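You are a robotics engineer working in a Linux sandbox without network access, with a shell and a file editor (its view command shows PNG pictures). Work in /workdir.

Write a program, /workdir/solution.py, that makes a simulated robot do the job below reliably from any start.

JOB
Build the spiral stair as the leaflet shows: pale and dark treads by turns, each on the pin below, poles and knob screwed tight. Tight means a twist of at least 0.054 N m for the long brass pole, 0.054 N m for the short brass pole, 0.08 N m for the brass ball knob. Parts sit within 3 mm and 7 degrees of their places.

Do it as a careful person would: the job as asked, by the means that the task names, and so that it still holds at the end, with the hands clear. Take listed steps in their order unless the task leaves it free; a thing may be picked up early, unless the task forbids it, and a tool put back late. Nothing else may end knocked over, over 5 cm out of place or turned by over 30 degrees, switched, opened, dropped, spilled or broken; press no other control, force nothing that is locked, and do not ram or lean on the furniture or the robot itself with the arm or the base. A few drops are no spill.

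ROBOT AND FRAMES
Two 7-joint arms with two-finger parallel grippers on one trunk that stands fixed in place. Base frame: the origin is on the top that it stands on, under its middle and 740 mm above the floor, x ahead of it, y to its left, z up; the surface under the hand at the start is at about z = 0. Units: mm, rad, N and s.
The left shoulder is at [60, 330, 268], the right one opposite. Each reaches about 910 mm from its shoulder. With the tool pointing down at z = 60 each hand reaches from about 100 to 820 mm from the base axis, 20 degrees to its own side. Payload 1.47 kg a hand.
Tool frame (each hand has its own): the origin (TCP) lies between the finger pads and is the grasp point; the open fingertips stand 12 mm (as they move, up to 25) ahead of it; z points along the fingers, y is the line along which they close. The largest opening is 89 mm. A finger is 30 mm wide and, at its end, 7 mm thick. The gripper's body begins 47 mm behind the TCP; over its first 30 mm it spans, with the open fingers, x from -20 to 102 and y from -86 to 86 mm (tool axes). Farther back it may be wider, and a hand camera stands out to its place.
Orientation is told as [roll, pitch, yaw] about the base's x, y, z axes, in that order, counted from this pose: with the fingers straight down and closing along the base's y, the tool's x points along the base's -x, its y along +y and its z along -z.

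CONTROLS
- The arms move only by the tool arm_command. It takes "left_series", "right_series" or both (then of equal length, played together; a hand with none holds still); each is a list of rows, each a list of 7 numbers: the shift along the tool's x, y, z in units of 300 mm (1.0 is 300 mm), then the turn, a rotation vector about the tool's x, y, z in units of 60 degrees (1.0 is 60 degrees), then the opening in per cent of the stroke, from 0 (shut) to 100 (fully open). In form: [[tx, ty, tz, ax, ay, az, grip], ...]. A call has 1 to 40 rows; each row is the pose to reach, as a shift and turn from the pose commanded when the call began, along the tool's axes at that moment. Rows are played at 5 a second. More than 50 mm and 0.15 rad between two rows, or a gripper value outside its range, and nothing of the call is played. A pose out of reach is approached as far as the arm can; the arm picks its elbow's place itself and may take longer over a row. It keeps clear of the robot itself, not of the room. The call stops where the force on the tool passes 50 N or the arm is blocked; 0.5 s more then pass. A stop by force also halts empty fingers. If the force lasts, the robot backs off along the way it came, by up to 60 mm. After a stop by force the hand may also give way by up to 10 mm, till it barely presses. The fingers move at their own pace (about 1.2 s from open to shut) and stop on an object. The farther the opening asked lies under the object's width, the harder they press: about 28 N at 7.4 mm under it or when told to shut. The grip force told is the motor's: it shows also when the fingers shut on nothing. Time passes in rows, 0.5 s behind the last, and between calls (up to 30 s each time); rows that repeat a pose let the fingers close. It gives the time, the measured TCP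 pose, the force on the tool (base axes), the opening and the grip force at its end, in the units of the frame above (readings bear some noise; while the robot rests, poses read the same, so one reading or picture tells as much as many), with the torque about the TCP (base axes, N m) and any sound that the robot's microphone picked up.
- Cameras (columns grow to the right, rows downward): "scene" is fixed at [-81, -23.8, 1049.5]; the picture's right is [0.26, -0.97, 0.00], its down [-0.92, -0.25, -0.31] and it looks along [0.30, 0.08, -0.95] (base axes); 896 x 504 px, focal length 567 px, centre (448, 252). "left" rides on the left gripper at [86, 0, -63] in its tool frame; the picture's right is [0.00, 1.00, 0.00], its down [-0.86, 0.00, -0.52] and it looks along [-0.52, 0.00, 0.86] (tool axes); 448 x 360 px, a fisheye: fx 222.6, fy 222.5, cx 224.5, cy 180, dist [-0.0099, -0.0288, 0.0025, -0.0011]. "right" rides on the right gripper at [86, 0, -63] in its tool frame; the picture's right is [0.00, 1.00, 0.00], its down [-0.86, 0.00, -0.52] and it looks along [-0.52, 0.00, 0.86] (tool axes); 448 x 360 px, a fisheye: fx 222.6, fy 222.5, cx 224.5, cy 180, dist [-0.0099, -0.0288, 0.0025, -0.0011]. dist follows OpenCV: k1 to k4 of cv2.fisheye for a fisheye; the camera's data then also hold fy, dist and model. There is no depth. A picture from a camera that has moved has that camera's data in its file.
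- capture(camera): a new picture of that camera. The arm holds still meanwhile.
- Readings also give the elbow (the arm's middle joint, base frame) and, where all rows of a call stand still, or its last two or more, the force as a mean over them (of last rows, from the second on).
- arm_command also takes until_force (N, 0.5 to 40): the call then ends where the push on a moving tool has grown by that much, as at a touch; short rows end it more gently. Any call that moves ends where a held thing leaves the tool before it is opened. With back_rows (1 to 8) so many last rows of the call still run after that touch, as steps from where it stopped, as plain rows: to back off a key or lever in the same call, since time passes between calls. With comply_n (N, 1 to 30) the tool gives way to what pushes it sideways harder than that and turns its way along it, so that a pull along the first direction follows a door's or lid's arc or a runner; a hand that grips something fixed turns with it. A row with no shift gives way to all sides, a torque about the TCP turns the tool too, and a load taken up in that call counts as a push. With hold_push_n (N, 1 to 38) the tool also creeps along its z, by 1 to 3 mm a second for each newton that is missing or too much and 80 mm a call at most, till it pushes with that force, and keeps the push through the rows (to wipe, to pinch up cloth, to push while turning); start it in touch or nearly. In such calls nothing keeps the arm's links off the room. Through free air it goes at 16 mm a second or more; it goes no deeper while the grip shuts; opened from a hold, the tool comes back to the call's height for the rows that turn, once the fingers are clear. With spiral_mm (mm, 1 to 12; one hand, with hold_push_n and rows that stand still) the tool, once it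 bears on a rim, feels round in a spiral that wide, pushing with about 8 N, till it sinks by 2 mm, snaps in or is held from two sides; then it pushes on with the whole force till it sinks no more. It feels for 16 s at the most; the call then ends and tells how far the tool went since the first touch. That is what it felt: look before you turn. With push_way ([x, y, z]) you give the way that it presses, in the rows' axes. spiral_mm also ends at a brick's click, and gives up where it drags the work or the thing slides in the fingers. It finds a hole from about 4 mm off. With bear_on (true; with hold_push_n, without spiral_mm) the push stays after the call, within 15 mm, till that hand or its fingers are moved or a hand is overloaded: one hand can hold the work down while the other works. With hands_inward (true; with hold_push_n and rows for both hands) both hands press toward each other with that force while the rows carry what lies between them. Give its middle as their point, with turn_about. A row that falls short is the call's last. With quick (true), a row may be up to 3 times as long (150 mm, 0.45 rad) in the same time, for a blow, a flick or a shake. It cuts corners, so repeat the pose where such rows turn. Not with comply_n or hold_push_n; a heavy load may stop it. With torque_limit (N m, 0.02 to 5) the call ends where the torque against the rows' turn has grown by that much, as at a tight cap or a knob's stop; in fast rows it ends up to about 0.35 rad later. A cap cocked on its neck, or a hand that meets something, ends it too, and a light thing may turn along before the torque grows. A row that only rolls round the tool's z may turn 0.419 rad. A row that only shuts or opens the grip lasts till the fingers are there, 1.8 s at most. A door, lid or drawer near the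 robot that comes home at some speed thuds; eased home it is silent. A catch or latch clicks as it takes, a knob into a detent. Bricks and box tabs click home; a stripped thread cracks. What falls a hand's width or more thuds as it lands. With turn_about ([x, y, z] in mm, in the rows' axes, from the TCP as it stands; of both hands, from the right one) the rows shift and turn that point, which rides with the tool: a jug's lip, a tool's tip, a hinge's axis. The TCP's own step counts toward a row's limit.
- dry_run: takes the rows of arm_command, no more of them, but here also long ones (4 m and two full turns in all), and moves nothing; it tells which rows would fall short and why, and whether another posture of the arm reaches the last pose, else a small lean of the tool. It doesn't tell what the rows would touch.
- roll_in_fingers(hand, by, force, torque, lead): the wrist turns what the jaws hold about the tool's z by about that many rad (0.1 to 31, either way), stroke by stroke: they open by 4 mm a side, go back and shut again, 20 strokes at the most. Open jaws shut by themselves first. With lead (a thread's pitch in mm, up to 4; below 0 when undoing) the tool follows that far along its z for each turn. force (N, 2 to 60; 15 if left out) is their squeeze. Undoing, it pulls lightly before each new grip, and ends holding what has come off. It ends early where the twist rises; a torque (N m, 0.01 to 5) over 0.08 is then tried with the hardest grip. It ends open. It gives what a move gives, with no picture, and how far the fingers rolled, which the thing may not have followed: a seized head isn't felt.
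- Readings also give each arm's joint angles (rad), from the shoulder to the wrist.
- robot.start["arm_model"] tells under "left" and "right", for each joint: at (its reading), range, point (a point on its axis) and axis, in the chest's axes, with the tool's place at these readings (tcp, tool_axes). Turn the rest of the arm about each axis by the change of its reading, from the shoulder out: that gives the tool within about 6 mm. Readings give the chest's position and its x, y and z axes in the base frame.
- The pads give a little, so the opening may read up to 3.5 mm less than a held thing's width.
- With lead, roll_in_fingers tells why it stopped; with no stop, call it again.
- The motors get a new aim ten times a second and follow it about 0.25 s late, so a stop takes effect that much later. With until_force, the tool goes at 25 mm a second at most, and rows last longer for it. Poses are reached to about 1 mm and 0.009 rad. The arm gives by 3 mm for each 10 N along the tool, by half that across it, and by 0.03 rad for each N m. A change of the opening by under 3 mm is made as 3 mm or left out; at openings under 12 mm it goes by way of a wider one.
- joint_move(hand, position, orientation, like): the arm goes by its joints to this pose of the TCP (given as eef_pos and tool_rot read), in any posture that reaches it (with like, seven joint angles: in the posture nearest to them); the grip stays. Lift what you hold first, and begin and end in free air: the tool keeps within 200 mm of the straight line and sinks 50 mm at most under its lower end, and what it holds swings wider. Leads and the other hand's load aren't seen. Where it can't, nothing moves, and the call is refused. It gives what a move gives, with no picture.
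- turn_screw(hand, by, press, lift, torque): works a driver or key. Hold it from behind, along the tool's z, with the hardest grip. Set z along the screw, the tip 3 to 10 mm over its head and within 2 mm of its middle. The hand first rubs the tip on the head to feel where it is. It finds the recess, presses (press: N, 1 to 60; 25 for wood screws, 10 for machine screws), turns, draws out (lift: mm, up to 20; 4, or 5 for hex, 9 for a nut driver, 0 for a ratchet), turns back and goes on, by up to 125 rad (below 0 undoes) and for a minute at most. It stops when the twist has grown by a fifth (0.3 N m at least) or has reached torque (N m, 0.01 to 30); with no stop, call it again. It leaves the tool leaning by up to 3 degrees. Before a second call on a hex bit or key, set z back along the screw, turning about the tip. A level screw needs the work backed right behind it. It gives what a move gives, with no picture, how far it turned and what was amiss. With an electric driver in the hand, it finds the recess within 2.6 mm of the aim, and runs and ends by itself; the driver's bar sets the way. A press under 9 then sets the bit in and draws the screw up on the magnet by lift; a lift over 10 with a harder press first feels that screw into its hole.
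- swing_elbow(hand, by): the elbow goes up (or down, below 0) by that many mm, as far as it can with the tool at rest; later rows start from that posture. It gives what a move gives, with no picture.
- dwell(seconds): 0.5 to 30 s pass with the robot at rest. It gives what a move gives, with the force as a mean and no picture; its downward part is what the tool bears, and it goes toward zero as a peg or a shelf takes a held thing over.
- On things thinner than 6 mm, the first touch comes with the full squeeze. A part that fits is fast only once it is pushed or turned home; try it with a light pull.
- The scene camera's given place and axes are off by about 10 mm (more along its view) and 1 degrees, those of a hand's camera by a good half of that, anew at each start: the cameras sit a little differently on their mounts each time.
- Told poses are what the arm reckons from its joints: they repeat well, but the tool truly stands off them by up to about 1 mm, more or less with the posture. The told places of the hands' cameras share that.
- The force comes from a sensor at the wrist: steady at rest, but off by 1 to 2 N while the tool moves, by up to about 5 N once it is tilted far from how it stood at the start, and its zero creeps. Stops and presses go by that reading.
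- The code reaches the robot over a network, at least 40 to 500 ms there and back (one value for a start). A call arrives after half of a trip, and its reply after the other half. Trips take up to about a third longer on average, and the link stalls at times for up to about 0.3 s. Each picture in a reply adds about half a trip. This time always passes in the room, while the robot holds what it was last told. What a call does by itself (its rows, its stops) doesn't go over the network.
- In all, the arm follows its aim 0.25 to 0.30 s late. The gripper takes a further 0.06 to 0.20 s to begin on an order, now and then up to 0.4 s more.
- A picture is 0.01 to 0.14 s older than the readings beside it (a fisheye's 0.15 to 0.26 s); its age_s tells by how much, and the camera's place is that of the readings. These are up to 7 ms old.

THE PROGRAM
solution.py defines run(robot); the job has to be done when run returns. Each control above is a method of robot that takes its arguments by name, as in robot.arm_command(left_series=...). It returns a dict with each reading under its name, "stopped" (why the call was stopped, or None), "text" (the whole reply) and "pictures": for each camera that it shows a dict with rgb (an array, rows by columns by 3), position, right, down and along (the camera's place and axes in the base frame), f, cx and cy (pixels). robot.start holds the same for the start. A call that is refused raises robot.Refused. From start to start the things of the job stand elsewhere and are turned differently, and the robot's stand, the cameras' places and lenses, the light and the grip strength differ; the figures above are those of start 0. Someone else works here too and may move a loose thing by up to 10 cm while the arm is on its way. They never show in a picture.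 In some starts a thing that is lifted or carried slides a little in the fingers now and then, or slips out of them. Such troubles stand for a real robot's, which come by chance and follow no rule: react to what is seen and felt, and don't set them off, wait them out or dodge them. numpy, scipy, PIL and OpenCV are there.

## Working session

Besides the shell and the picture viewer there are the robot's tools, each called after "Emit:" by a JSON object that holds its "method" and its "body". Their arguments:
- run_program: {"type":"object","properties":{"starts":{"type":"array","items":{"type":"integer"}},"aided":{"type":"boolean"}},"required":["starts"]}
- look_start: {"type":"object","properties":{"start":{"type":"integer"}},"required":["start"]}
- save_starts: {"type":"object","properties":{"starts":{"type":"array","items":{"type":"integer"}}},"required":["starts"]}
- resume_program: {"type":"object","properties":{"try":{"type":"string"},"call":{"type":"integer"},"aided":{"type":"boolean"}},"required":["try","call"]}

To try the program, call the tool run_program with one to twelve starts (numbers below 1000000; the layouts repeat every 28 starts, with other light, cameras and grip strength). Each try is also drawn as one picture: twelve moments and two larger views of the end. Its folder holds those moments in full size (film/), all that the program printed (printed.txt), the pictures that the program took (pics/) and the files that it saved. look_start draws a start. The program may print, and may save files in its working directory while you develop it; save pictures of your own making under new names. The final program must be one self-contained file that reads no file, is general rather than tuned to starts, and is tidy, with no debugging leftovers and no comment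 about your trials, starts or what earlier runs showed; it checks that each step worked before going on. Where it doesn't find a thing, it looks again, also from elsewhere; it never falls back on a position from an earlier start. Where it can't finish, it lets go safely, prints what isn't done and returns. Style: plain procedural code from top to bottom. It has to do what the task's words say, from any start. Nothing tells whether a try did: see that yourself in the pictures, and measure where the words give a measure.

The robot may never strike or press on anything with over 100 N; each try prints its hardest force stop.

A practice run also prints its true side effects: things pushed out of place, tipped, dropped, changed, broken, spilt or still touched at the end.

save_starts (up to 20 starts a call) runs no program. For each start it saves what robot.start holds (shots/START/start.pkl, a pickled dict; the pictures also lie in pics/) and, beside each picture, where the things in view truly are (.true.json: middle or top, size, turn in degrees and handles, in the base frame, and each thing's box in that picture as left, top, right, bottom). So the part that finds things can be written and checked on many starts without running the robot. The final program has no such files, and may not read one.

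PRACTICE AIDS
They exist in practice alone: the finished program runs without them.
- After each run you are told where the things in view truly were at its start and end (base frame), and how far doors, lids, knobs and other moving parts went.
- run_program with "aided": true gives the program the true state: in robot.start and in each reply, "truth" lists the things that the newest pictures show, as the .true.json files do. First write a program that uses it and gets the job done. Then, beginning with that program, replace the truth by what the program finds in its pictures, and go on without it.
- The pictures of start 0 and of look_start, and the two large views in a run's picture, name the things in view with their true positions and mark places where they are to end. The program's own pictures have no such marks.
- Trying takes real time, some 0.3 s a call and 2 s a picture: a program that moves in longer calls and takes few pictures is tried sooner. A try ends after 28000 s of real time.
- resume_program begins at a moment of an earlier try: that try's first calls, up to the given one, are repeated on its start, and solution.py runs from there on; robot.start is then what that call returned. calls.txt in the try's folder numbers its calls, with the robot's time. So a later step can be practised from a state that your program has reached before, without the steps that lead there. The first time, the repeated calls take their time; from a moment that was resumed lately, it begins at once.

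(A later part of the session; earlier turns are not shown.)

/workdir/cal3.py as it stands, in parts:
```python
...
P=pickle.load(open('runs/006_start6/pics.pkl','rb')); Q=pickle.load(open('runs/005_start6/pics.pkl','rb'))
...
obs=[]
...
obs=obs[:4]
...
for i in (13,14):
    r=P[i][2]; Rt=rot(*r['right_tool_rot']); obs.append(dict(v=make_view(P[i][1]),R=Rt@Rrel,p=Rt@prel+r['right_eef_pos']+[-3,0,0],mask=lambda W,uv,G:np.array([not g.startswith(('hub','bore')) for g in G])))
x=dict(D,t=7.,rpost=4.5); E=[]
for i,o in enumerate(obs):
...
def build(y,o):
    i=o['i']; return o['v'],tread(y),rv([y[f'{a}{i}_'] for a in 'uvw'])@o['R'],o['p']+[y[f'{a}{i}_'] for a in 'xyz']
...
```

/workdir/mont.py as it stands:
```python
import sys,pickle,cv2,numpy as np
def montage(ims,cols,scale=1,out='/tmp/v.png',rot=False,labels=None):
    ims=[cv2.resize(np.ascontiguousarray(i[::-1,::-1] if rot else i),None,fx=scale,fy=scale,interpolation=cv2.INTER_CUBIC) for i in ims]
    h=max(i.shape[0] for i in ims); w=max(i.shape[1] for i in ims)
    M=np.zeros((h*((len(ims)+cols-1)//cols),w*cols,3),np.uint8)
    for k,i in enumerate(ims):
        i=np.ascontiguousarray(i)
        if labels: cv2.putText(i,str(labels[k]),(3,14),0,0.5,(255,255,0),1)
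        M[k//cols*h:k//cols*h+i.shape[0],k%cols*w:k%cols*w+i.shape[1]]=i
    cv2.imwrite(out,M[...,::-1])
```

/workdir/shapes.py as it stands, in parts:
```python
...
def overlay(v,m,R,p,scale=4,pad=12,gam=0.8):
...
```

View /tmp/v.png

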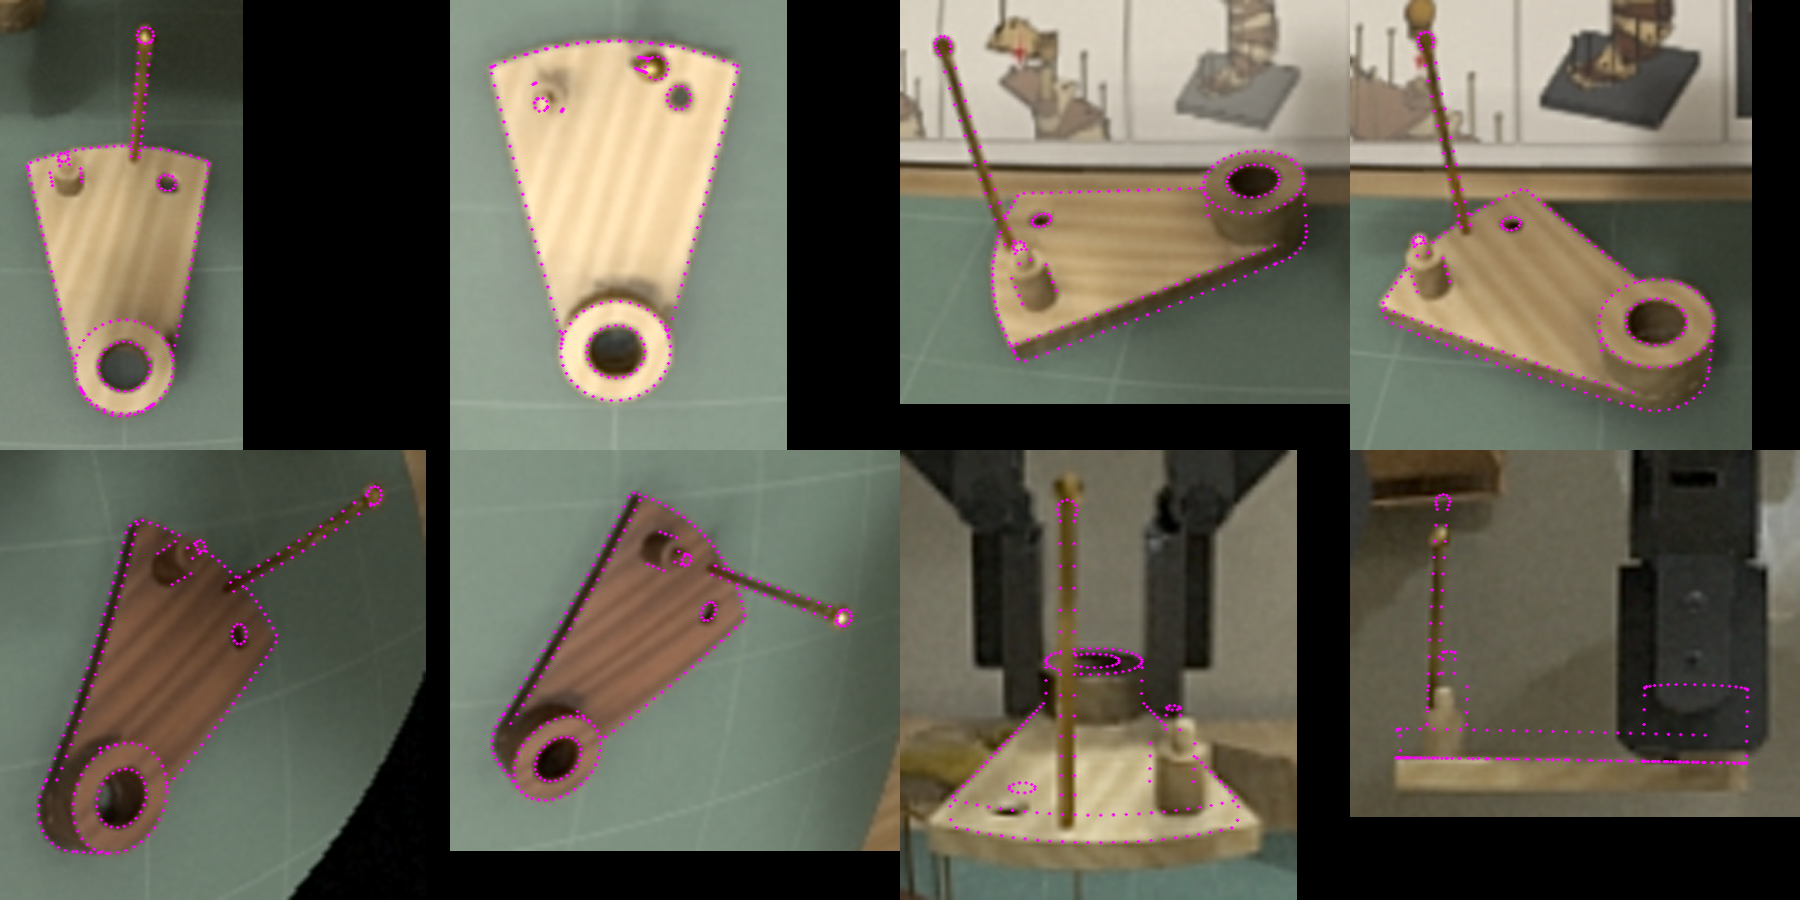

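```bash
cd /workdir; sed -i "s/+\[-3,0,0\]/+[-3,0,-6]/; s/x=dict(D,t=7.,rpost=4.5)/x=dict(D,t=6.,rpost=4.5,bala=10.,rp=57.5,ballr=2.3,ballz=62.7)/" cal3.py; sed -i 's/^montage(.*//' cal3.py; cat >> cal3.py <<'E'
ims=[overlay(*build(x,obs[i]),450) for i in (12,13)]
z=lambda im,x0,y0,s:cv2.resize((255*(im[y0:y0+s,x0:x0+s]/255.)**.7).astype(np.uint8),(450,450),interpolation=cv2.INTER_CUBIC)[::-1,::-1]
ims+=[z(P[17][1]['rgb'],20,0,180),z(P[16][1]['rgb'],20,80,100)]
ims+=[z(Q[17][1]['rgb'],170,200,70),z(Q[16][1]['rgb'],190,80,70),z(Q[16][1]['rgb'],190,150,70),z(Q[18][1]['rgb'],130,90,75)]
montage(ims,4)
E
OMP_NUM_THREADS=1 python3 cal3.py
```

```text
n 3107 med 0.14 {'a0': -9.45, 'a1': 38.72, 'w': 11.83, 't': 5.64, 'H': 16.77, 'rh': 11.91, 'rbore': 6.31, 'rhole': 2.76, 'rp': 57.08, 'rpost': 4.44, 'pinr': 1.3, 'pinh': 22.48, 'balr': 63.15, 'bala': 10.69, 'balw': 1.27, 'ballr': 2.18, 'ballz': 62.48}
```

View /tmp/v.png

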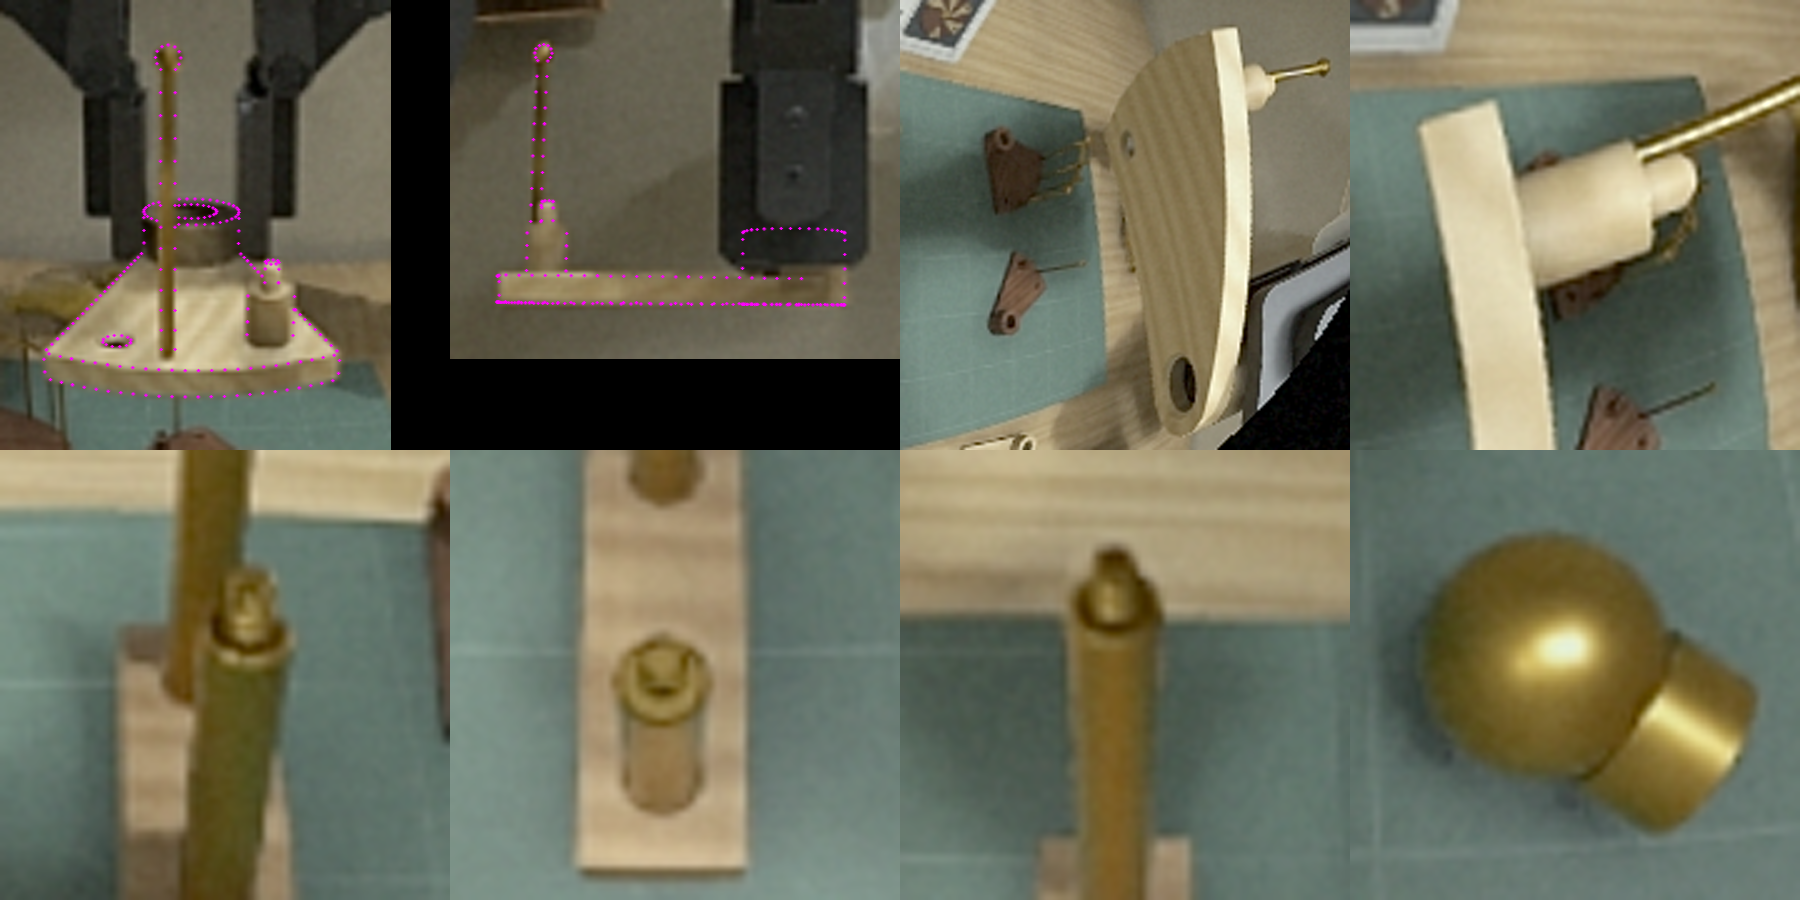

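```bash
cd /workdir
cat > solution.py <<'E'
import numpy as np, pickle
from scipy.spatial.transform import Rotation as Rot
R0=np.diag([-1.,1.,-1.])
def rot(r,p,y): return Rot.from_euler('xyz',[r,p,y]).as_matrix()@R0
S={}
def upd(r):
    S['r']=r
    return r
def pose(h):
    r=S['r']; return np.array(r[h+'_eef_pos'],float), rot(*r[h+'_tool_rot'])
def show(h,r,p,R):
    p1,R1=pose(h)
    print(h,np.round(p,1),'err',np.round(p1-p,1),np.round(Rot.from_matrix(R1@R.T).as_rotvec(),3),r['stopped'],r[h+'_gripper_width'],'F',r[h+'_ft_force'],r[h+'_moment'],'q',r[h+'_joint angles'],r['time'])
def move(robot,h,p,R,grip=None,step=40,astep=0.13,hold=0,**kw):
    if grip is not None: S[h+'g']=grip
    grip=S[h+'g']
    p0,Rc=S[h]
    d=Rc.T@(np.array(p,float)-p0); w=Rot.from_matrix(Rc.T@R).as_rotvec()
    n=int(max(1,np.ceil(np.linalg.norm(d)/step),np.ceil(np.linalg.norm(w)/astep)))
    rows=[list(d*k/n/300)+list(w*k/n/(np.pi/3))+[grip] for k in range(1,n+1)]
    rows+=[rows[-1]]*hold
    r=upd(robot.arm_command(**{h+'_series':rows},**kw))
    S[h]=np.array(p,float),R
    show(h,r,p,R)
    if r['stopped']: S[h]=pose(h)
    return r
def extra(r):
    print('  TEXT',[l for l in r['text'].split('\n') if not l.startswith(('left_','right_','chest','time'))])
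PICS=[]
def cap(robot,c):
    r=robot.capture(camera=c); PICS.append((c,r['pictures'][c],S['r'],r.get('truth'))); return r
def jm(robot,h,p,rpy,like=None):
    r=upd(robot.joint_move(hand=h,position=list(p),orientation=list(rpy),**({'like':like} if like else {})))
    S[h]=np.array(p,float),rot(*rpy); show(h,r,*S[h]); extra(r)
def run(robot):
    upd(robot.start)
    for h in ('left','right'): S[h]=pose(h); S[h+'g']=100
    h='right'
    jm(robot,h,[330,-330,250],[0,0,-1.5],[0,0,0,1.2,0,1.2,-1.6])
    h='left'
    jm(robot,h,[380,20,150],[0,0,0],[-.8,0,0,1.2,0,1.2,2.4])
    for yaw in (0,0.8,1.6,2.4,3.14):
        move(robot,h,[335,20,130],rot(0,0,yaw)); cap(robot,h)
    move(robot,h,[335,20,200],rot(0,0,1.57))
    move(robot,h,[438,365,200],rot(0,0,1.57),40); cap(robot,h)
    move(robot,h,[438,365,120],rot(0,0,1.57),step=20); cap(robot,h)
    move(robot,h,[438,365,120],rot(0,0,1.57),0); cap(robot,h)
    move(robot,h,[438,365,160],rot(0,0,1.57),step=5); cap(robot,h)
    move(robot,h,[438,365,230],rot(0,0,1.57))
    move(robot,h,[325,20,230],rot(0,0,1.57))
    move(robot,h,[325,20,162],rot(0,0,1.57),step=20); cap(robot,h)
    r=move(robot,h,[325,20,146],rot(0,0,1.57),step=1,until_force=4); extra(r); cap(robot,h)
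    for i in range(3):
        r=upd(robot.roll_in_fingers(hand=h,by=31,force=20,torque=0.07,lead=1.0)); show(h,r,*S[h]); extra(r); t=cap(robot,h)['truth']
        print([x for x in t if 'long' in x['name'] or 'plinth' in x['name']])
    pickle.dump(PICS,open('pics.pkl','wb'))
E
```

```text
(no output)
```

Emit:
{"method": "run_program", "body": {"starts": [6], "aided": true}}

```text
start 6: the program crashed; ended at 3 s after 2 calls; force stops 0; side effects: none; picture: runs/007_start6/film.png
truly, at the start (base frame, mm): pale maple tread middle [155.0, -214.0, 32.0], turned 84.0 degrees; dark walnut tread middle [256.0, 178.0, 42.0], turned -15.0 degrees; pale maple tread middle [361.0, -122.0, 42.0], turned -15.0 degrees; dark walnut tread middle [481.0, 283.0, 42.0], turned 174.0 degrees; pale maple tread middle [491.0, 70.0, 42.0], turned 93.0 degrees; dark walnut tread middle [174.0, -65.0, 38.0], turned 175.0 degrees; pale maple tread middle [256.0, 278.0, 42.0], turned -15.0 degrees; dark walnut tread middle [326.0, -229.0, 42.0], turned -59.0 degrees; pale maple tread middle [470.0, -62.0, 42.0], turned 42.0 degrees; dark walnut tread middle [361.0, 278.0, 42.0], turned -15.0 degrees; pale maple tread middle [362.0, 167.0, 42.0], turned -3.0 degrees; railed landing middle [440.0, -252.0, 45.0], turned -175.0 degrees; long brass pole middle [438.0, 365.0, 74.0], turned 90.0 degrees; short brass pole middle [382.0, 365.0, 58.0], turned 90.0 degrees; brass ball knob middle [274.0, 352.0, 21.0], turned -123.0 degrees; stair leaflet middle [639.0, 20.0, 133.0], turned -90.0 degrees
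truly, at the end (base frame, mm): pale maple tread middle [155.0, -214.0, 32.0], turned 84.0 degrees; dark walnut tread middle [256.0, 178.0, 42.0], turned -15.0 degrees; pale maple tread middle [361.0, -122.0, 42.0], turned -15.0 degrees; dark walnut tread middle [481.0, 283.0, 42.0], turned 174.0 degrees; pale maple tread middle [491.0, 70.0, 42.0], turned 93.0 degrees; dark walnut tread middle [174.0, -65.0, 38.0], turned 175.0 degrees; pale maple tread middle [256.0, 278.0, 42.0], turned -15.0 degrees; dark walnut tread middle [326.0, -229.0, 42.0], turned -59.0 degrees; pale maple tread middle [470.0, -62.0, 42.0], turned 42.0 degrees; dark walnut tread middle [361.0, 278.0, 42.0], turned -15.0 degrees; pale maple tread middle [362.0, 167.0, 42.0], turned -3.0 degrees; railed landing middle [440.0, -252.0, 45.0], turned -175.0 degrees; long brass pole middle [438.0, 365.0, 74.0], turned 90.0 degrees; short brass pole middle [382.0, 365.0, 58.0], turned 90.0 degrees; brass ball knob middle [274.0, 352.0, 21.0], turned -123.0 degrees; yellow duster middle [384.0, -495.0, 16.0], its own corners [[398.0, -522.0, 1.0], [309.0, -489.0, 1.0], [392.0, -546.0, 21.0], [520.0, -530.0, 1.0]], 28% lying open
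right [ 330. -330.  250.] err [-0.1 -0.2 -0.2] [-0.003 -0.002  0.003] None 88.8 F [0.0, 0.6, 0.6] [-0.09, 0.0, 0.01] q [0.958, -1.007, -0.682, 2.553, -0.569, 1.491, -1.044] 2.4
  TEXT []
Traceback (most recent call last):
  File "solution.py", line 41, in run
    jm(robot,h,[380,20,150],[0,0,0],[-.8,0,0,1.2,0,1.2,2.4])
    ~~^^^^^^^^^^^^^^^^^^^^^^^^^^^^^^^^^^^^^^^^^^^^^^^^^^^^^^
  File "solution.py", line 33, in jm
    r=upd(robot.joint_move(hand=h,position=list(p),orientation=list(rpy),**({'like':like} if like else {})))
          ~~~~~~~~~~~~~~~~^^^^^^^^^^^^^^^^^^^^^^^^^^^^^^^^^^^^^^^^^^^^^^^^^^^^^^^^^^^^^^^^^^^^^^^^^^^^^^^^^
Refused: it found no way there; nothing moved
```

```bash
cd /workdir; cat > kin.py <<'E'
import numpy as np
from scipy.spatial.transform import Rotation as Rot
R0=np.diag([-1.,1.,-1.])
def rot(r,p,y): return Rot.from_euler('xyz',[r,p,y]).as_matrix()@R0
def axis_turn(a,t):
    K=np.array([[0,-a[2],a[1]],[a[2],0,-a[0]],[-a[1],a[0],0]]); return np.eye(3)+np.sin(t)*K+(1-np.cos(t))*K@K
def arm_of(start,h):
    m=start['arm_model'][h]; c=np.array(start['chest position']); ax=np.array(m['axis'],float)
    u,_,vt=np.linalg.svd(np.array(m['tool_axes']).T)
    return dict(at=np.array(m['at']),range=np.array(m['range']),point=np.array(m['point'])+c,axis=ax/np.linalg.norm(ax,axis=1)[:,None],tcp=np.array(m['tcp'])+c,R=u@vt,side=1 if h=='right' else -1)
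def fk(A,q):
    R=np.eye(3); t=np.zeros(3); pts=[]; axs=[]
    for p,a,d in zip(A['point'],A['axis'],np.asarray(q)-A['at']):
        pts.append(R@p+t); axs.append(R@a); Q=axis_turn(a,d); t=t+R@(p-Q@p); R=R@Q
    return R@A['tcp']+t,R@A['R'],np.array(pts),np.array(axs)
def ik(A,p,R,q,free=(0,1,3,4,5,6)):
    q=np.array(q,float); free=list(free)
    for _ in range(40):
        p1,R1,pts,axs=fk(A,q); e=np.r_[(p-p1)/300,Rot.from_matrix(R@R1.T).as_rotvec()]
        if np.linalg.norm(e)<1e-4: return q
        J=np.c_[np.cross(axs,p1-pts)/300,axs].T[:,free]
        d=J.T@np.linalg.solve(J@J.T+1e-4*np.eye(6),e); q[free]+=d*min(1,0.5/abs(d).max())
    return None
def posture(A,p,R,q3=0.):
    w=p-R[:,2]*250-A['point'][0]; az=np.arctan2(w[1],w[0]); yaw=np.arctan2(-R[1,0],-R[0,0])
    q=ik(A,np.array(p,float),R,[az*A['side']-q3,0.2,q3,1.8,0,1.2,A['side']*(az-yaw-np.pi)])
    if q is not None: q[6]=(q[6]+np.pi)%(2*np.pi)-np.pi
    return q
E
python3 - <<'E'
from kin import *; import pickle
np.set_printoptions(precision=2,suppress=True,linewidth=200)
s=pickle.load(open('shots/6/start.pkl','rb'))
P=pickle.load(open('runs/006_start6/pics.pkl','rb'))
for h in ('right','left'):
  A=arm_of(s,h); last=None
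  for p in P:
    r=p[2]; q=np.array(r[h+'_joint angles'])
    if last is not None and abs(q-last).max()<.02: continue
    last=q
    a,R,pts,_=fk(A,q)
    print(h[0],np.array(r[h+'_eef_pos']),np.array(r[h+'_tool_rot']),'d',a-r[h+'_eef_pos'],q,'mine',posture(A,a,R))
E
```

```text
r [334.3  20.  128.9] [-0. -0.  0.] d [-0.36 -0.37 -0.64] [ 0.7   0.06  0.21  2.29 -0.02  0.8  -2.22] mine [ 0.91  0.05  0.    2.29 -0.01  0.8  -2.23]
r [303.9  19.4 126.5] [ 0.   -0.35 -0.  ] d [-0.32  0.26  0.02] [ 0.76 -0.08  0.3   2.5  -0.51  0.6  -1.67] mine [ 1.06 -0.07  0.    2.5  -0.54  0.61 -1.65]
r [369.2  19.9  99.7] [0.  0.4 0. ] d [ 0.24 -0.21  0.3 ] [ 0.56  0.38  0.19  1.93  0.22  1.15 -2.52] mine [ 0.73  0.37  0.    1.92  0.29  1.17 -2.58]
r [337.6  32.7 110.7] [-0.   0.   0.8] d [0.32 0.12 0.33] [ 0.62  0.13  0.3   2.25 -0.06  0.77 -2.98] mine [ 0.92  0.13  0.    2.25 -0.    0.77 -3.02]
r [325.8  23.9 113.6] [-0.   -0.2   1.57] d [-0.38 -0.14  0.17] [-0.65  1.    1.63  2.37 -1.13  1.01 -3.06] mine [ 0.89 -0.    0.    2.46  0.25  0.54  2.26]
r [325.3  60.5 147.8] [0.   0.4  1.57] d [ 0.18 -0.3  -0.08] [ 0.07  0.93  1.4   1.71 -0.91  1.75 -3.06] mine [ 1.06  0.37  0.    1.78 -0.19  1.36  2.72]
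r [338.2   6.6 110.6] [ 0.   0.  -0.8] d [-0.14  0.4   0.18] [-0.51  0.43  1.43  2.3  -0.58  0.86 -1.03] mine [ 0.88  0.07  0.    2.33  0.    0.74 -1.46]
r [325.9  29.2 120.3] [-0.   -0.3  -1.57] d [-0.01 -0.03 -0.19] [ 0.08  0.45  1.02  2.   -0.54  1.24 -0.2 ] mine [ 1.01  0.25  0.    2.03 -0.17  1.13 -0.47]
r [ 330.1 -130.   120.1] [0. 0. 0.] d [-0.07 -0.26 -0.24] [-1.26  0.79  1.92  2.6  -0.86  1.07 -1.84] mine [ 0.64 -0.28  0.    2.67  0.    0.75 -2.51]
r [ 330.5 -130.4   43.5] [0. 0. 0.] d [-0.44 -0.59 -0.55] [-1.05  0.66  1.57  2.65 -1.02  0.8  -1.78] mine [ 0.64 -0.04  0.    2.73  0.    0.46 -2.51]
r [ 330.  -130.1  200.3] [ 0. -0.  0.] d [0.04 0.23 0.22] [-1.32  0.86  2.15  2.48 -0.72  1.31 -1.88] mine [ 0.64 -0.43  0.    2.54 -0.    1.03 -2.5 ]
r [330.    0.3 250.4] [0. 0. 0.] d [ 0.46 -0.4  -0.16] [-0.89  0.51  1.97  2.12 -0.49  1.27 -1.85] mine [ 0.88 -0.16  0.    2.15  0.    1.15 -2.26]
r [330.1   0.2 250.6] [0.   0.   1.57] d [ 0.3  -0.24  0.05] [-0.54  1.09  1.98  2.06 -0.96  1.67 -3.06] mine [ 0.88 -0.16  0.    2.15 -0.    1.15  2.46]
r [330.3   0.1 330.1] [0.   0.   0.01] d [-0.18 -0.07  0.03] [-0.71  0.7   2.02  1.9  -0.62  1.59 -1.74] mine [ 0.89 -0.18  0.    1.94 -0.    1.38 -2.26]
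r [330.8   0.1 349.8] [-0.    0.   -1.57] d [-0.56  0.16 -0.17] [-1.01  0.39  2.12  1.86 -0.33  1.5  -0.4 ] mine [ 0.88 -0.17  0.    1.88  0.    1.44 -0.69]
r [299.3  12.3 328.8] [ 0.97 -0.    0.01] d [ 0.58 -0.09  0.37] [-1.13  1.44  2.05  2.62 -1.06  0.71 -1.6 ] mine [ 0.7  -0.63  0.    2.62  1.13  0.78  3.13]
l [412.6 408.4 299.7] [0. 0. 0.] d [ 0.29  0.19 -0.21] [-0.55 -0.42  0.28  2.23  0.12  1.32  2.81] mine [-0.22 -0.4   0.    2.23  0.    1.31  2.92]
l [329.7 109.8 330. ] [-0.   -1.03 -1.57] d [-0.02  0.46  0.29] [ 0.14 -0.71 -0.03  2.64  1.07  1.29  1.31] mine [ 0.09 -0.71  0.    2.64  1.08  1.31  1.3 ]
l [419.1  94.2 320. ] [-0.  0. -0.] d [-0.06 -0.44 -0.23] [-1.11 -0.89  1.12  1.89  0.78  1.7   3.06] mine [ 0.58 -0.17  0.    1.96  0.    1.35 -2.57]
l [409.1 109.1 300.5] [-0.51  0.   -0.01] d [-0.12 -0.58  0.12] [-1.01 -0.81  0.94  2.23  1.11  1.66  2.82] mine [ 0.33 -0.37  0.    2.3   0.55  1.1  -3.04]
```

```bash
cd /workdir
python3 - <<'E'
s=open('solution.py').read()
head=s.split('def run(robot)')[0]
head=open('kin.py').read()+head.replace("""def jm(robot,h,p,rpy,like=None):
""","""def jm(robot,h,p,rpy,q3=0.):
    like=[float(a) for a in posture(arm_of(START[0],h),np.array(p,float),rot(*rpy),q3)]; print('like',np.round(like,3))
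""")+"START=[]\n"
open('exp_head.py','w').write(head)
open('solution.py','w').write(head+'''
def run(robot):
    upd(robot.start); START.append(robot.start)
    for h in ('left','right'): S[h]=pose(h); S[h+'g']=100
    h='right'
    jm(robot,h,[330,-330,250],[0,0,-1.5])
    h='left'
    jm(robot,h,[380,20,150],[0,0,0])
    for yaw in (0,0.8,1.6,2.4,3.14):
        move(robot,h,[335,20,130],rot(0,0,yaw)); cap(robot,h)
    move(robot,h,[335,20,200],rot(0,0,1.57))
    move(robot,h,[438,365,200],rot(0,0,1.57),40); cap(robot,h)
    move(robot,h,[438,365,120],rot(0,0,1.57),step=20); cap(robot,h)
    move(robot,h,[438,365,120],rot(0,0,1.57),0); cap(robot,h)
    move(robot,h,[438,365,160],rot(0,0,1.57),step=5); cap(robot,h)
    move(robot,h,[438,365,230],rot(0,0,1.57))
    move(robot,h,[325,20,230],rot(0,0,1.57))
    move(robot,h,[325,20,162],rot(0,0,1.57),step=20); cap(robot,h)
    r=move(robot,h,[325,20,146],rot(0,0,1.57),step=1,until_force=4); extra(r); cap(robot,h)
    for i in range(3):
        r=upd(robot.roll_in_fingers(hand=h,by=31,force=20,torque=0.07,lead=1.0)); show(h,r,*S[h]); extra(r); t=cap(robot,h)['truth']
        print([x for x in t if 'long' in x['name'] or 'plinth' in x['name']])
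    pickle.dump(PICS,open('pics.pkl','wb'))
''')
E
```

```text
(no output)
```

Emit:
{"method": "run_program", "body": {"starts": [6], "aided": true}}

```text
start 6: the program ran to its end; ended at 137 s after 33 calls; force stops 0; side effects: none; picture: runs/008_start6/film.png
truly, at the start (base frame, mm): pale maple tread middle [155.0, -214.0, 32.0], turned 84.0 degrees; dark walnut tread middle [256.0, 178.0, 42.0], turned -15.0 degrees; pale maple tread middle [361.0, -122.0, 42.0], turned -15.0 degrees; dark walnut tread middle [481.0, 283.0, 42.0], turned 174.0 degrees; pale maple tread middle [491.0, 70.0, 42.0], turned 93.0 degrees; dark walnut tread middle [174.0, -65.0, 38.0], turned 175.0 degrees; pale maple tread middle [256.0, 278.0, 42.0], turned -15.0 degrees; dark walnut tread middle [326.0, -229.0, 42.0], turned -59.0 degrees; pale maple tread middle [470.0, -62.0, 42.0], turned 42.0 degrees; dark walnut tread middle [361.0, 278.0, 42.0], turned -15.0 degrees; pale maple tread middle [362.0, 167.0, 42.0], turned -3.0 degrees; railed landing middle [440.0, -252.0, 45.0], turned -175.0 degrees; long brass pole middle [438.0, 365.0, 74.0], turned 90.0 degrees; short brass pole middle [382.0, 365.0, 58.0], turned 90.0 degrees; brass ball knob middle [274.0, 352.0, 21.0], turned -123.0 degrees; stair leaflet middle [639.0, 20.0, 133.0], turned -90.0 degrees
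truly, at the end (base frame, mm): pale maple tread middle [155.0, -214.0, 32.0], turned 84.0 degrees; dark walnut tread middle [256.0, 178.0, 42.0], turned -15.0 degrees; pale maple tread middle [361.0, -122.0, 42.0], turned -15.0 degrees; dark walnut tread middle [481.0, 283.0, 42.0], turned 174.0 degrees; pale maple tread middle [491.0, 70.0, 42.0], turned 93.0 degrees; dark walnut tread middle [173.0, -65.0, 38.0], turned 175.0 degrees; pale maple tread middle [256.0, 278.0, 42.0], turned -15.0 degrees; dark walnut tread middle [326.0, -229.0, 42.0], turned -59.0 degrees; pale maple tread middle [470.0, -62.0, 42.0], turned 42.0 degrees; dark walnut tread middle [361.0, 278.0, 42.0], turned -15.0 degrees; pale maple tread middle [362.0, 167.0, 42.0], turned -3.0 degrees; railed landing middle [440.0, -252.0, 45.0], turned -175.0 degrees; long brass pole middle [325.0, 20.0, 103.0], turned 99.0 degrees; short brass pole middle [382.0, 365.0, 58.0], turned 90.0 degrees; brass ball knob middle [276.0, 351.0, 21.0], turned -72.0 degrees; slate plinth middle [325.0, 20.0, 29.0], turned -90.0 degrees

left [325  20 162] err [-0.7 -0.2  0.1] [-0.    -0.002 -0.001] None 12.0 F [0.1, -0.2, -1.3] [0.04, 0.0, 0.0] q [0.524, -0.126, 0.337, 2.374, 0.052, 0.888, -0.749] 38.6
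left [325  20 146] err [-0.2 -0.2  6.1] [ 0.     0.    -0.001] stopped in row 12 (left hand): the force on the tool changed by as much as was asked; the commanded pose now lies on the row's line, as far along as the tool got 12.0 F [-0.3, -0.9, -0.4] [0.03, 0.04, -0.02] q [0.524, -0.108, 0.337, 2.388, 0.047, 0.857, -0.745] 41.8
  TEXT ["left joints allow a turn about the tool's z of: [2.269, -3.84]", "stopped in row 12 (left hand): the force on the tool changed by as much as was asked; the commanded pose now lies on the row's line, as far along as the tool got"]
left [324.8  19.8 152.1] err [ 0.   0.7 -2.9] [ 7.000e-03 -1.000e-03 -1.923e+00] None 19.2 F [0.3, 0.0, -0.4] [0.0, 0.05, -0.01] q [0.599, -0.103, 0.264, 2.395, 0.03, 0.845, -2.655] 102.7
  TEXT ['fingers rolled: 17.628', 'strokes: 7']
[{'name': 'long brass pole', 'centre': [325.0, 20.0, 103.0], 'size': [12.0, 12.0, 128.0], 'yaw': 160.0, 'tilt': 0, 'foot_top_z': [39.0, 167.0]}, {'name': 'slate plinth', 'centre': [325.0, 20.0, 29.0], 'size': [160.0, 160.0, 38.0], 'yaw': -90.0, 'tilt': 0, 'foot_top_z': [10.0, 48.0]}]
left [324.8  19.8 152.1] err [-0.7  0.5 -3.6] [ 0.002 -0.004  1.18 ] the twist at the wrist rose to the torque asked for 19.2 F [0.1, -0.3, -0.1] [0.05, 0.02, -0.02] q [0.424, -0.108, 0.438, 2.393, 0.058, 0.848, 0.428] 124.8
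  TEXT ['fingers rolled: 0.698', 'strokes: 2', 'stopped: the twist at the wrist rose to the torque asked for']
[{'name': 'long brass pole', 'centre': [325.0, 20.0, 103.0], 'size': [12.0, 12.0, 128.0], 'yaw': 100.0, 'tilt': 0, 'foot_top_z': [39.0, 167.0]}, {'name': 'slate plinth', 'centre': [325.0, 20.0, 29.0], 'size': [160.0, 160.0, 38.0], 'yaw': -90.0, 'tilt': 0, 'foot_top_z': [10.0, 48.0]}]
left [324.8  19.8 152.1] err [-0.8  0.7 -3.7] [ 0.004 -0.002  1.15 ] the twist at the wrist rose to the torque asked for 18.8 F [0.1, -0.1, 0.2] [0.01, 0.01, -0.02] q [0.426, -0.108, 0.436, 2.395, 0.058, 0.848, 0.398] 136.2
  TEXT ['fingers rolled: 0.017', 'strokes: 2', 'stopped: the twist at the wrist rose to the torque asked for']
[{'name': 'long brass pole', 'centre': [325.0, 20.0, 103.0], 'size': [12.0, 12.0, 128.0], 'yaw': 99.0, 'tilt': 0, 'foot_top_z': [39.0, 167.0]}, {'name': 'slate plinth', 'centre': [325.0, 20.0, 29.0], 'size': [160.0, 160.0, 38.0], 'yaw': -90.0, 'tilt': 0, 'foot_top_z': [10.0, 48.0]}]
```

```bash
cd /workdir; cut -c1-190 runs/008_start6/printed.txt | head -20; cat runs/008_start6/calls.txt | tail -9
python3 - <<'E'
open('solution.py','w').write(open('exp_head.py').read()+'''
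def run(robot):
    upd(robot.start)
    for h in ('left','right'): S[h]=pose(h); S[h+'g']=22
    h='left'
    p,R=S[h]
    def turn(a,g=None):
        r=move(robot,h,p,Rot.from_rotvec([0,0,-a]).as_matrix()@R,g,hold=3)
    turn(0); turn(0,0)
    for a in (0.02,0.04,0.06,0.08,0.1,0.13,0.16,0.2,0.25,0.3): turn(a)
    print([x for x in cap(robot,h)['truth'] if 'long' in x['name'] or 'plinth' in x['name']])
    turn(0.3,22)
    print([x for x in cap(robot,h)['truth'] if 'long' in x['name'] or 'plinth' in x['name']])
''')
E
```

```text
like [ 0.    -0.73   0.     2.593  0.     1.279 -1.641]
right [ 330. -330.  250.] err [-0.4  0.  -0.1] [ 0.002  0.    -0.002] None 88.8 F [0.0, 0.4, 0.5] [-0.05, 0.0, 0.01] q [0.026, -0.731, -0.023, 2.594, -0.014, 1.279, -1.627] 2.0
  TEXT []
like [ 0.769  0.02   0.     2.256  0.     0.865 -2.372]
left [380.  20. 150.] err [ 0.3 -0.2 -0.5] [ 0.002  0.003 -0.002] None 88.8 F [0.2, -0.1, 0.1] [0.01, 0.02, 0.0] q [0.515, 0.026, 0.255, 2.25, -0.007, 0.871, -2.37] 8.9
  TEXT []
left [335  20 130] err [ 0.   0.4 -0.1] [-0.     0.002  0.002] None 88.8 F [0.1, -0.2, -0.1] [0.03, 0.0, -0.01] q [0.55, -0.042, 0.293, 2.393, 0.017, 0.791, -2.309] 10.1
left [335  20 130] err [-0.1  0.   0.1] [ 0.001  0.001 -0.001] None 88.8 F [-0.1, -0.2, 0.1] [0.04, -0.02, 0.0] q [0.529, -0.042, 0.316, 2.391, 0.017, 0.791, -1.51] 12.5
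left [335  20 130] err [-0.2 -0.1 -0.1] [0.002 0.002 0.001] None 88.8 F [0.1, -0.2, 0.3] [0.03, 0.01, 0.0] q [0.508, -0.042, 0.337, 2.391, 0.019, 0.792, -0.712] 14.8
left [335  20 130] err [ 0.1  0.2 -0.2] [-0.     0.003 -0.004] None 88.8 F [0.1, -0.2, 0.1] [0.03, 0.02, -0.01] q [0.485, -0.042, 0.358, 2.391, 0.023, 0.791, 0.082] 17.1
left [335  20 130] err [0.  0.2 0.4] [-0.002  0.002  0.   ] None 88.8 F [0.0, -0.2, 0.1] [0.05, -0.01, -0.02] q [0.466, -0.044, 0.377, 2.393, 0.026, 0.791, 0.824] 19.3
left [335  20 200] err [0.3 0.  0.1] [ 0.004 -0.     0.001] None 88.8 F [0.0, -0.1, 0.0] [0.03, -0.01, -0.01] q [0.546, -0.155, 0.288, 2.286, 0.049, 1.007, -0.764] 22.8
left [438 365 200] err [ 0.5 -0.3  0.3] [-0.    -0.002 -0.001] None 35.6 F [-0.2, -0.2, 0.0] [0.02, -0.03, -0.01] q [0.204, -0.281, -0.279, 2.402, -0.091, 1.011, -1.59] 26.3
left [438 365 120] err [ 0.1 -0.4 -0.2] [ 0.     0.    -0.001] None 35.6 F [-0.1, -0.2, -0.1] [0.03, -0.02, -0.01] q [0.208, -0.136, -0.3, 2.525, -0.061, 0.747, -1.618] 28.1
left [438 365 120] err [ 0.2 -0.5  0.1] [-0.    -0.002 -0.001] None 12.0 F [0.2, -0.2, 0.2] [0.03, 0.02, -0.01] q [0.208, -0.138, -0.3, 2.527, -0.061, 0.745, -1.618] 29.8
left [438 365 160] err [ 0.1 -0.4 -0.2] [-0.    -0.002 -0.001] None 12.0 F [-0.1, -0.4, -1.3] [0.06, -0.02, 0.0] q [0.202, -0.218, -0.288, 2.471, -0.08, 0.88, -1.6] 33.1
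left [438 365 230] err [-0.4  0.  -0.3] [ 0.     0.    -0.001] None 12.0 F [-0.1, -0.2, -1.6] [0.03, 0.0, 0.0] q [0.199, -0.314, -0.267, 2.346, -0.093, 1.103, -1.587] 34.4
left [325  20 230] err [-0.3 -1.   0. ] [ 0.002 -0.    -0.001] None 12.0 F [0.1, -0.2, -1.3] [0.03, 0.03, 0.0] q [0.525, -0.213, 0.321, 2.25, 0.073, 1.096, -0.768] 37.1
left [325  20 162] err [-0.7 -0.2  0.1] [-0.    -0.002 -0.001] None 12.0 F [0.1, -0.2, -1.3] [0.04, 0.0, 0.0] q [0.524, -0.126, 0.337, 2.374, 0.052, 0.888, -0.749] 38.6
left [325  20 146] err [-0.2 -0.2  6.1] [ 0.     0.    -0.001] stopped in row 12 (left hand): the force on the tool changed by as much as was asked; the commanded pose now lies on the row's 
25 38.7 s capture
26 41.8 s arm_command
27 41.9 s capture
28 102.7 s roll_in_fingers
29 102.8 s capture
30 124.8 s roll_in_fingers
31 125.0 s capture
32 136.2 s roll_in_fingers
33 136.4 s capture
```

Emit:
{"method": "resume_program", "body": {"try": "runs/008_start6", "call": 32, "aided": true}}

```text
start 6: the program ran to its end; ended at 157 s after 15 calls; force stops 0; side effects: none; picture: runs/009_start6/film.png
truly, at the start (base frame, mm): pale maple tread middle [155.0, -214.0, 32.0], turned 84.0 degrees; dark walnut tread middle [256.0, 178.0, 42.0], turned -15.0 degrees; pale maple tread middle [361.0, -122.0, 42.0], turned -15.0 degrees; dark walnut tread middle [481.0, 283.0, 42.0], turned 174.0 degrees; pale maple tread middle [491.0, 70.0, 42.0], turned 93.0 degrees; dark walnut tread middle [174.0, -65.0, 38.0], turned 175.0 degrees; pale maple tread middle [256.0, 278.0, 42.0], turned -15.0 degrees; dark walnut tread middle [326.0, -229.0, 42.0], turned -59.0 degrees; pale maple tread middle [470.0, -62.0, 42.0], turned 42.0 degrees; dark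 walnut tread middle [361.0, 278.0, 42.0], turned -15.0 degrees; pale maple tread middle [362.0, 167.0, 42.0], turned -3.0 degrees; railed landing middle [440.0, -252.0, 45.0], turned -175.0 degrees; long brass pole middle [438.0, 365.0, 74.0], turned 90.0 degrees; short brass pole middle [382.0, 365.0, 58.0], turned 90.0 degrees; brass ball knob middle [274.0, 352.0, 21.0], turned -123.0 degrees; stair leaflet middle [639.0, 20.0, 133.0], turned -90.0 degrees
truly, at the end (base frame, mm): pale maple tread middle [155.0, -214.0, 32.0], turned 84.0 degrees; dark walnut tread middle [256.0, 178.0, 42.0], turned -15.0 degrees; pale maple tread middle [361.0, -122.0, 42.0], turned -15.0 degrees; dark walnut tread middle [481.0, 283.0, 42.0], turned 174.0 degrees; pale maple tread middle [491.0, 70.0, 42.0], turned 93.0 degrees; dark walnut tread middle [173.0, -65.0, 38.0], turned 175.0 degrees; pale maple tread middle [256.0, 278.0, 42.0], turned -15.0 degrees; dark walnut tread middle [326.0, -229.0, 42.0], turned -59.0 degrees; pale maple tread middle [470.0, -62.0, 42.0], turned 42.0 degrees; dark walnut tread middle [361.0, 278.0, 42.0], turned -15.0 degrees; pale maple tread middle [362.0, 167.0, 42.0], turned -3.0 degrees; railed landing middle [440.0, -252.0, 45.0], turned -175.0 degrees; long brass pole middle [325.0, 20.0, 103.0], turned 90.0 degrees; short brass pole middle [382.0, 365.0, 58.0], turned 90.0 degrees; brass ball knob middle [276.0, 351.0, 21.0], turned -72.0 degrees; slate plinth middle [325.0, 20.0, 29.0], turned -90.0 degrees
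058, 0.848, 0.398] 139.7
left [324.   20.6 148.2] err [0. 0. 0.] [-0.001  0.    -0.003] None 11.6 F [-0.2, 0.0, 0.0] [0.01, -0.02, 0.06] q [0.426, -0.108, 0.435, 2.395, 0.058, 0.848, 0.375] 141.1
left [324.   20.6 148.2] err [0. 0. 0.] [-0.001  0.     0.   ] None 11.6 F [0.0, -0.1, 0.0] [0.04, 0.02, 0.06] q [0.428, -0.108, 0.433, 2.395, 0.058, 0.848, 0.358] 142.6
left [324.   20.6 148.2] err [0. 0. 0.] [-0.001  0.    -0.001] None 11.6 F [-0.1, 0.0, 0.0] [0.01, -0.01, 0.07] q [0.429, -0.108, 0.431, 2.395, 0.058, 0.848, 0.337] 144.1
left [324.   20.6 148.2] err [0.  0.1 0. ] [-0.001  0.     0.   ] None 11.6 F [-0.1, 0.1, 0.0] [0.01, -0.01, 0.08] q [0.429, -0.108, 0.431, 2.395, 0.058, 0.848, 0.318] 145.6
left [324.   20.6 148.2] err [0.  0.1 0. ] [-0.001  0.001 -0.003] None 11.6 F [-0.1, 0.1, -0.1] [-0.02, -0.01, 0.07] q [0.431, -0.108, 0.429, 2.395, 0.058, 0.848, 0.295] 147.1
left [324.   20.6 148.2] err [0.  0.1 0. ] [-0.001  0.001 -0.001] None 11.6 F [-0.2, 0.1, 0.1] [-0.01, -0.01, 0.07] q [0.433, -0.108, 0.428, 2.395, 0.058, 0.848, 0.269] 148.6
left [324.   20.6 148.2] err [0.  0.1 0. ] [-0.001  0.001  0.001] None 11.6 F [0.1, -0.1, 0.1] [0.03, 0.01, 0.06] q [0.435, -0.108, 0.426, 2.395, 0.058, 0.848, 0.239] 150.1
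left [324.   20.6 148.2] err [0.  0.2 0. ] [-0.001  0.001 -0.002] None 11.6 F [-0.2, 0.1, 0.1] [0.02, 0.02, 0.11] q [0.436, -0.108, 0.424, 2.395, 0.056, 0.848, 0.195] 151.6
left [324.   20.6 148.2] err [-0.2  0.3  0. ] [-0.001  0.001  0.003] None 12.0 F [-0.8, 0.6, 0.1] [0.02, 0.01, 0.09] q [0.44, -0.108, 0.421, 2.395, 0.056, 0.848, 0.15] 153.1
left [324.   20.6 148.2] err [-0.2  0.6  0.3] [-0.001  0.001 -0.001] None 12.0 F [-0.7, 1.0, 0.2] [0.02, 0.05, 0.11] q [0.443, -0.108, 0.417, 2.396, 0.058, 0.848, 0.096] 154.6
[{'name': 'long brass pole', 'centre': [325.0, 20.0, 103.0], 'size': [12.0, 12.0, 128.0], 'yaw': 90.0, 'tilt': 0, 'foot_top_z': [39.0, 167.0]}, {'name': 'slate plinth', 'centre': [325.0, 20.0, 29.0], 'size': [160.0, 160.0, 38.0], 'yaw': -90.0, 'tilt': 0, 'foot_top_z': [10.0, 48.0]}]
left [324.   20.6 148.2] err [-0.1 -0.4  0.2] [-0.001  0.001 -0.001] None 20.0 F [0.1, 0.0, -0.1] [0.0, 0.01, 0.0] q [0.443, -0.105, 0.419, 2.393, 0.056, 0.848, 0.098] 156.5
[{'name': 'long brass pole', 'centre': [325.0, 20.0, 103.0], 'size': [12.0, 12.0, 128.0], 'yaw': 90.0, 'tilt': 0, 'foot_top_z': [39.0, 167.0]}, {'name': 'slate plinth', 'centre': [325.0, 20.0, 29.0], 'size': [160.0, 160.0, 38.0], 'yaw': -90.0, 'tilt': 0, 'foot_top_z': [10.0, 48.0]}]
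```

```bash
cd /workdir
python3 - <<'E'
h=open('exp_head.py').read().replace(""",'q',r[h+'_joint angles'],r['time'])""",")").replace("r['stopped'],r[h","(r['stopped'] or '')[:40],r[h")
open('exp_head.py','w').write(h)
open('solution.py','w').write(h+'''
def run(robot):
    upd(robot.start)
    for h in ('left','right'): S[h]=pose(h); S[h+'g']=22
    h='left'; p,R=S[h]
    move(robot,h,p+[0,0,80],R,100)
    move(robot,h,[330,330,250],R)
    h='right'; al=np.radians(23)
    def at(hub,yaw):
        R=rot(0,al,yaw); return np.array(hub)+[0,0,8.]-R@[4,0,25],R
    move(robot,h,[330,-200,200],rot(0,0,-2.3),100)
    hub=np.array([330,-130,10.])
    move(robot,h,*at(hub+[0,0,100],-np.pi),45); cap(robot,h)
    move(robot,h,*at(hub+[0,0,25],-np.pi),step=20); cap(robot,h)
    move(robot,h,*at(hub,-np.pi),step=10); cap(robot,h)
    move(robot,h,*at(hub,-np.pi),0); cap(robot,h)
    move(robot,h,*at(hub+[0,0,200],-np.pi)); cap(robot,h)
    y=-np.pi/4
    move(robot,h,*at([325,20,200],y))
    move(robot,h,*at([325,20,170],y),step=10); cap(robot,h)
    move(robot,h,*at([325,20,161],y),step=3); cap(robot,h)
    move(robot,h,*at([325,20,150],y),step=1,until_force=3); cap(robot,h)
    if not S['r']['stopped']:
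      for z in (130,100,70,48):
        move(robot,h,*at([325,20,z],y),step=4,until_force=4); cap(robot,h)
        if S['r']['stopped']: break
      else:
        move(robot,h,*at([325,20,37],y),step=1,until_force=4); cap(robot,h)
    print([x for x in cap(robot,h)['truth'] if abs(x['centre'][1]-20)<50 and x['centre'][0]<400])
    pickle.dump(PICS,open('pics.pkl','wb'))
''')
E
```

```text
(no output)
```

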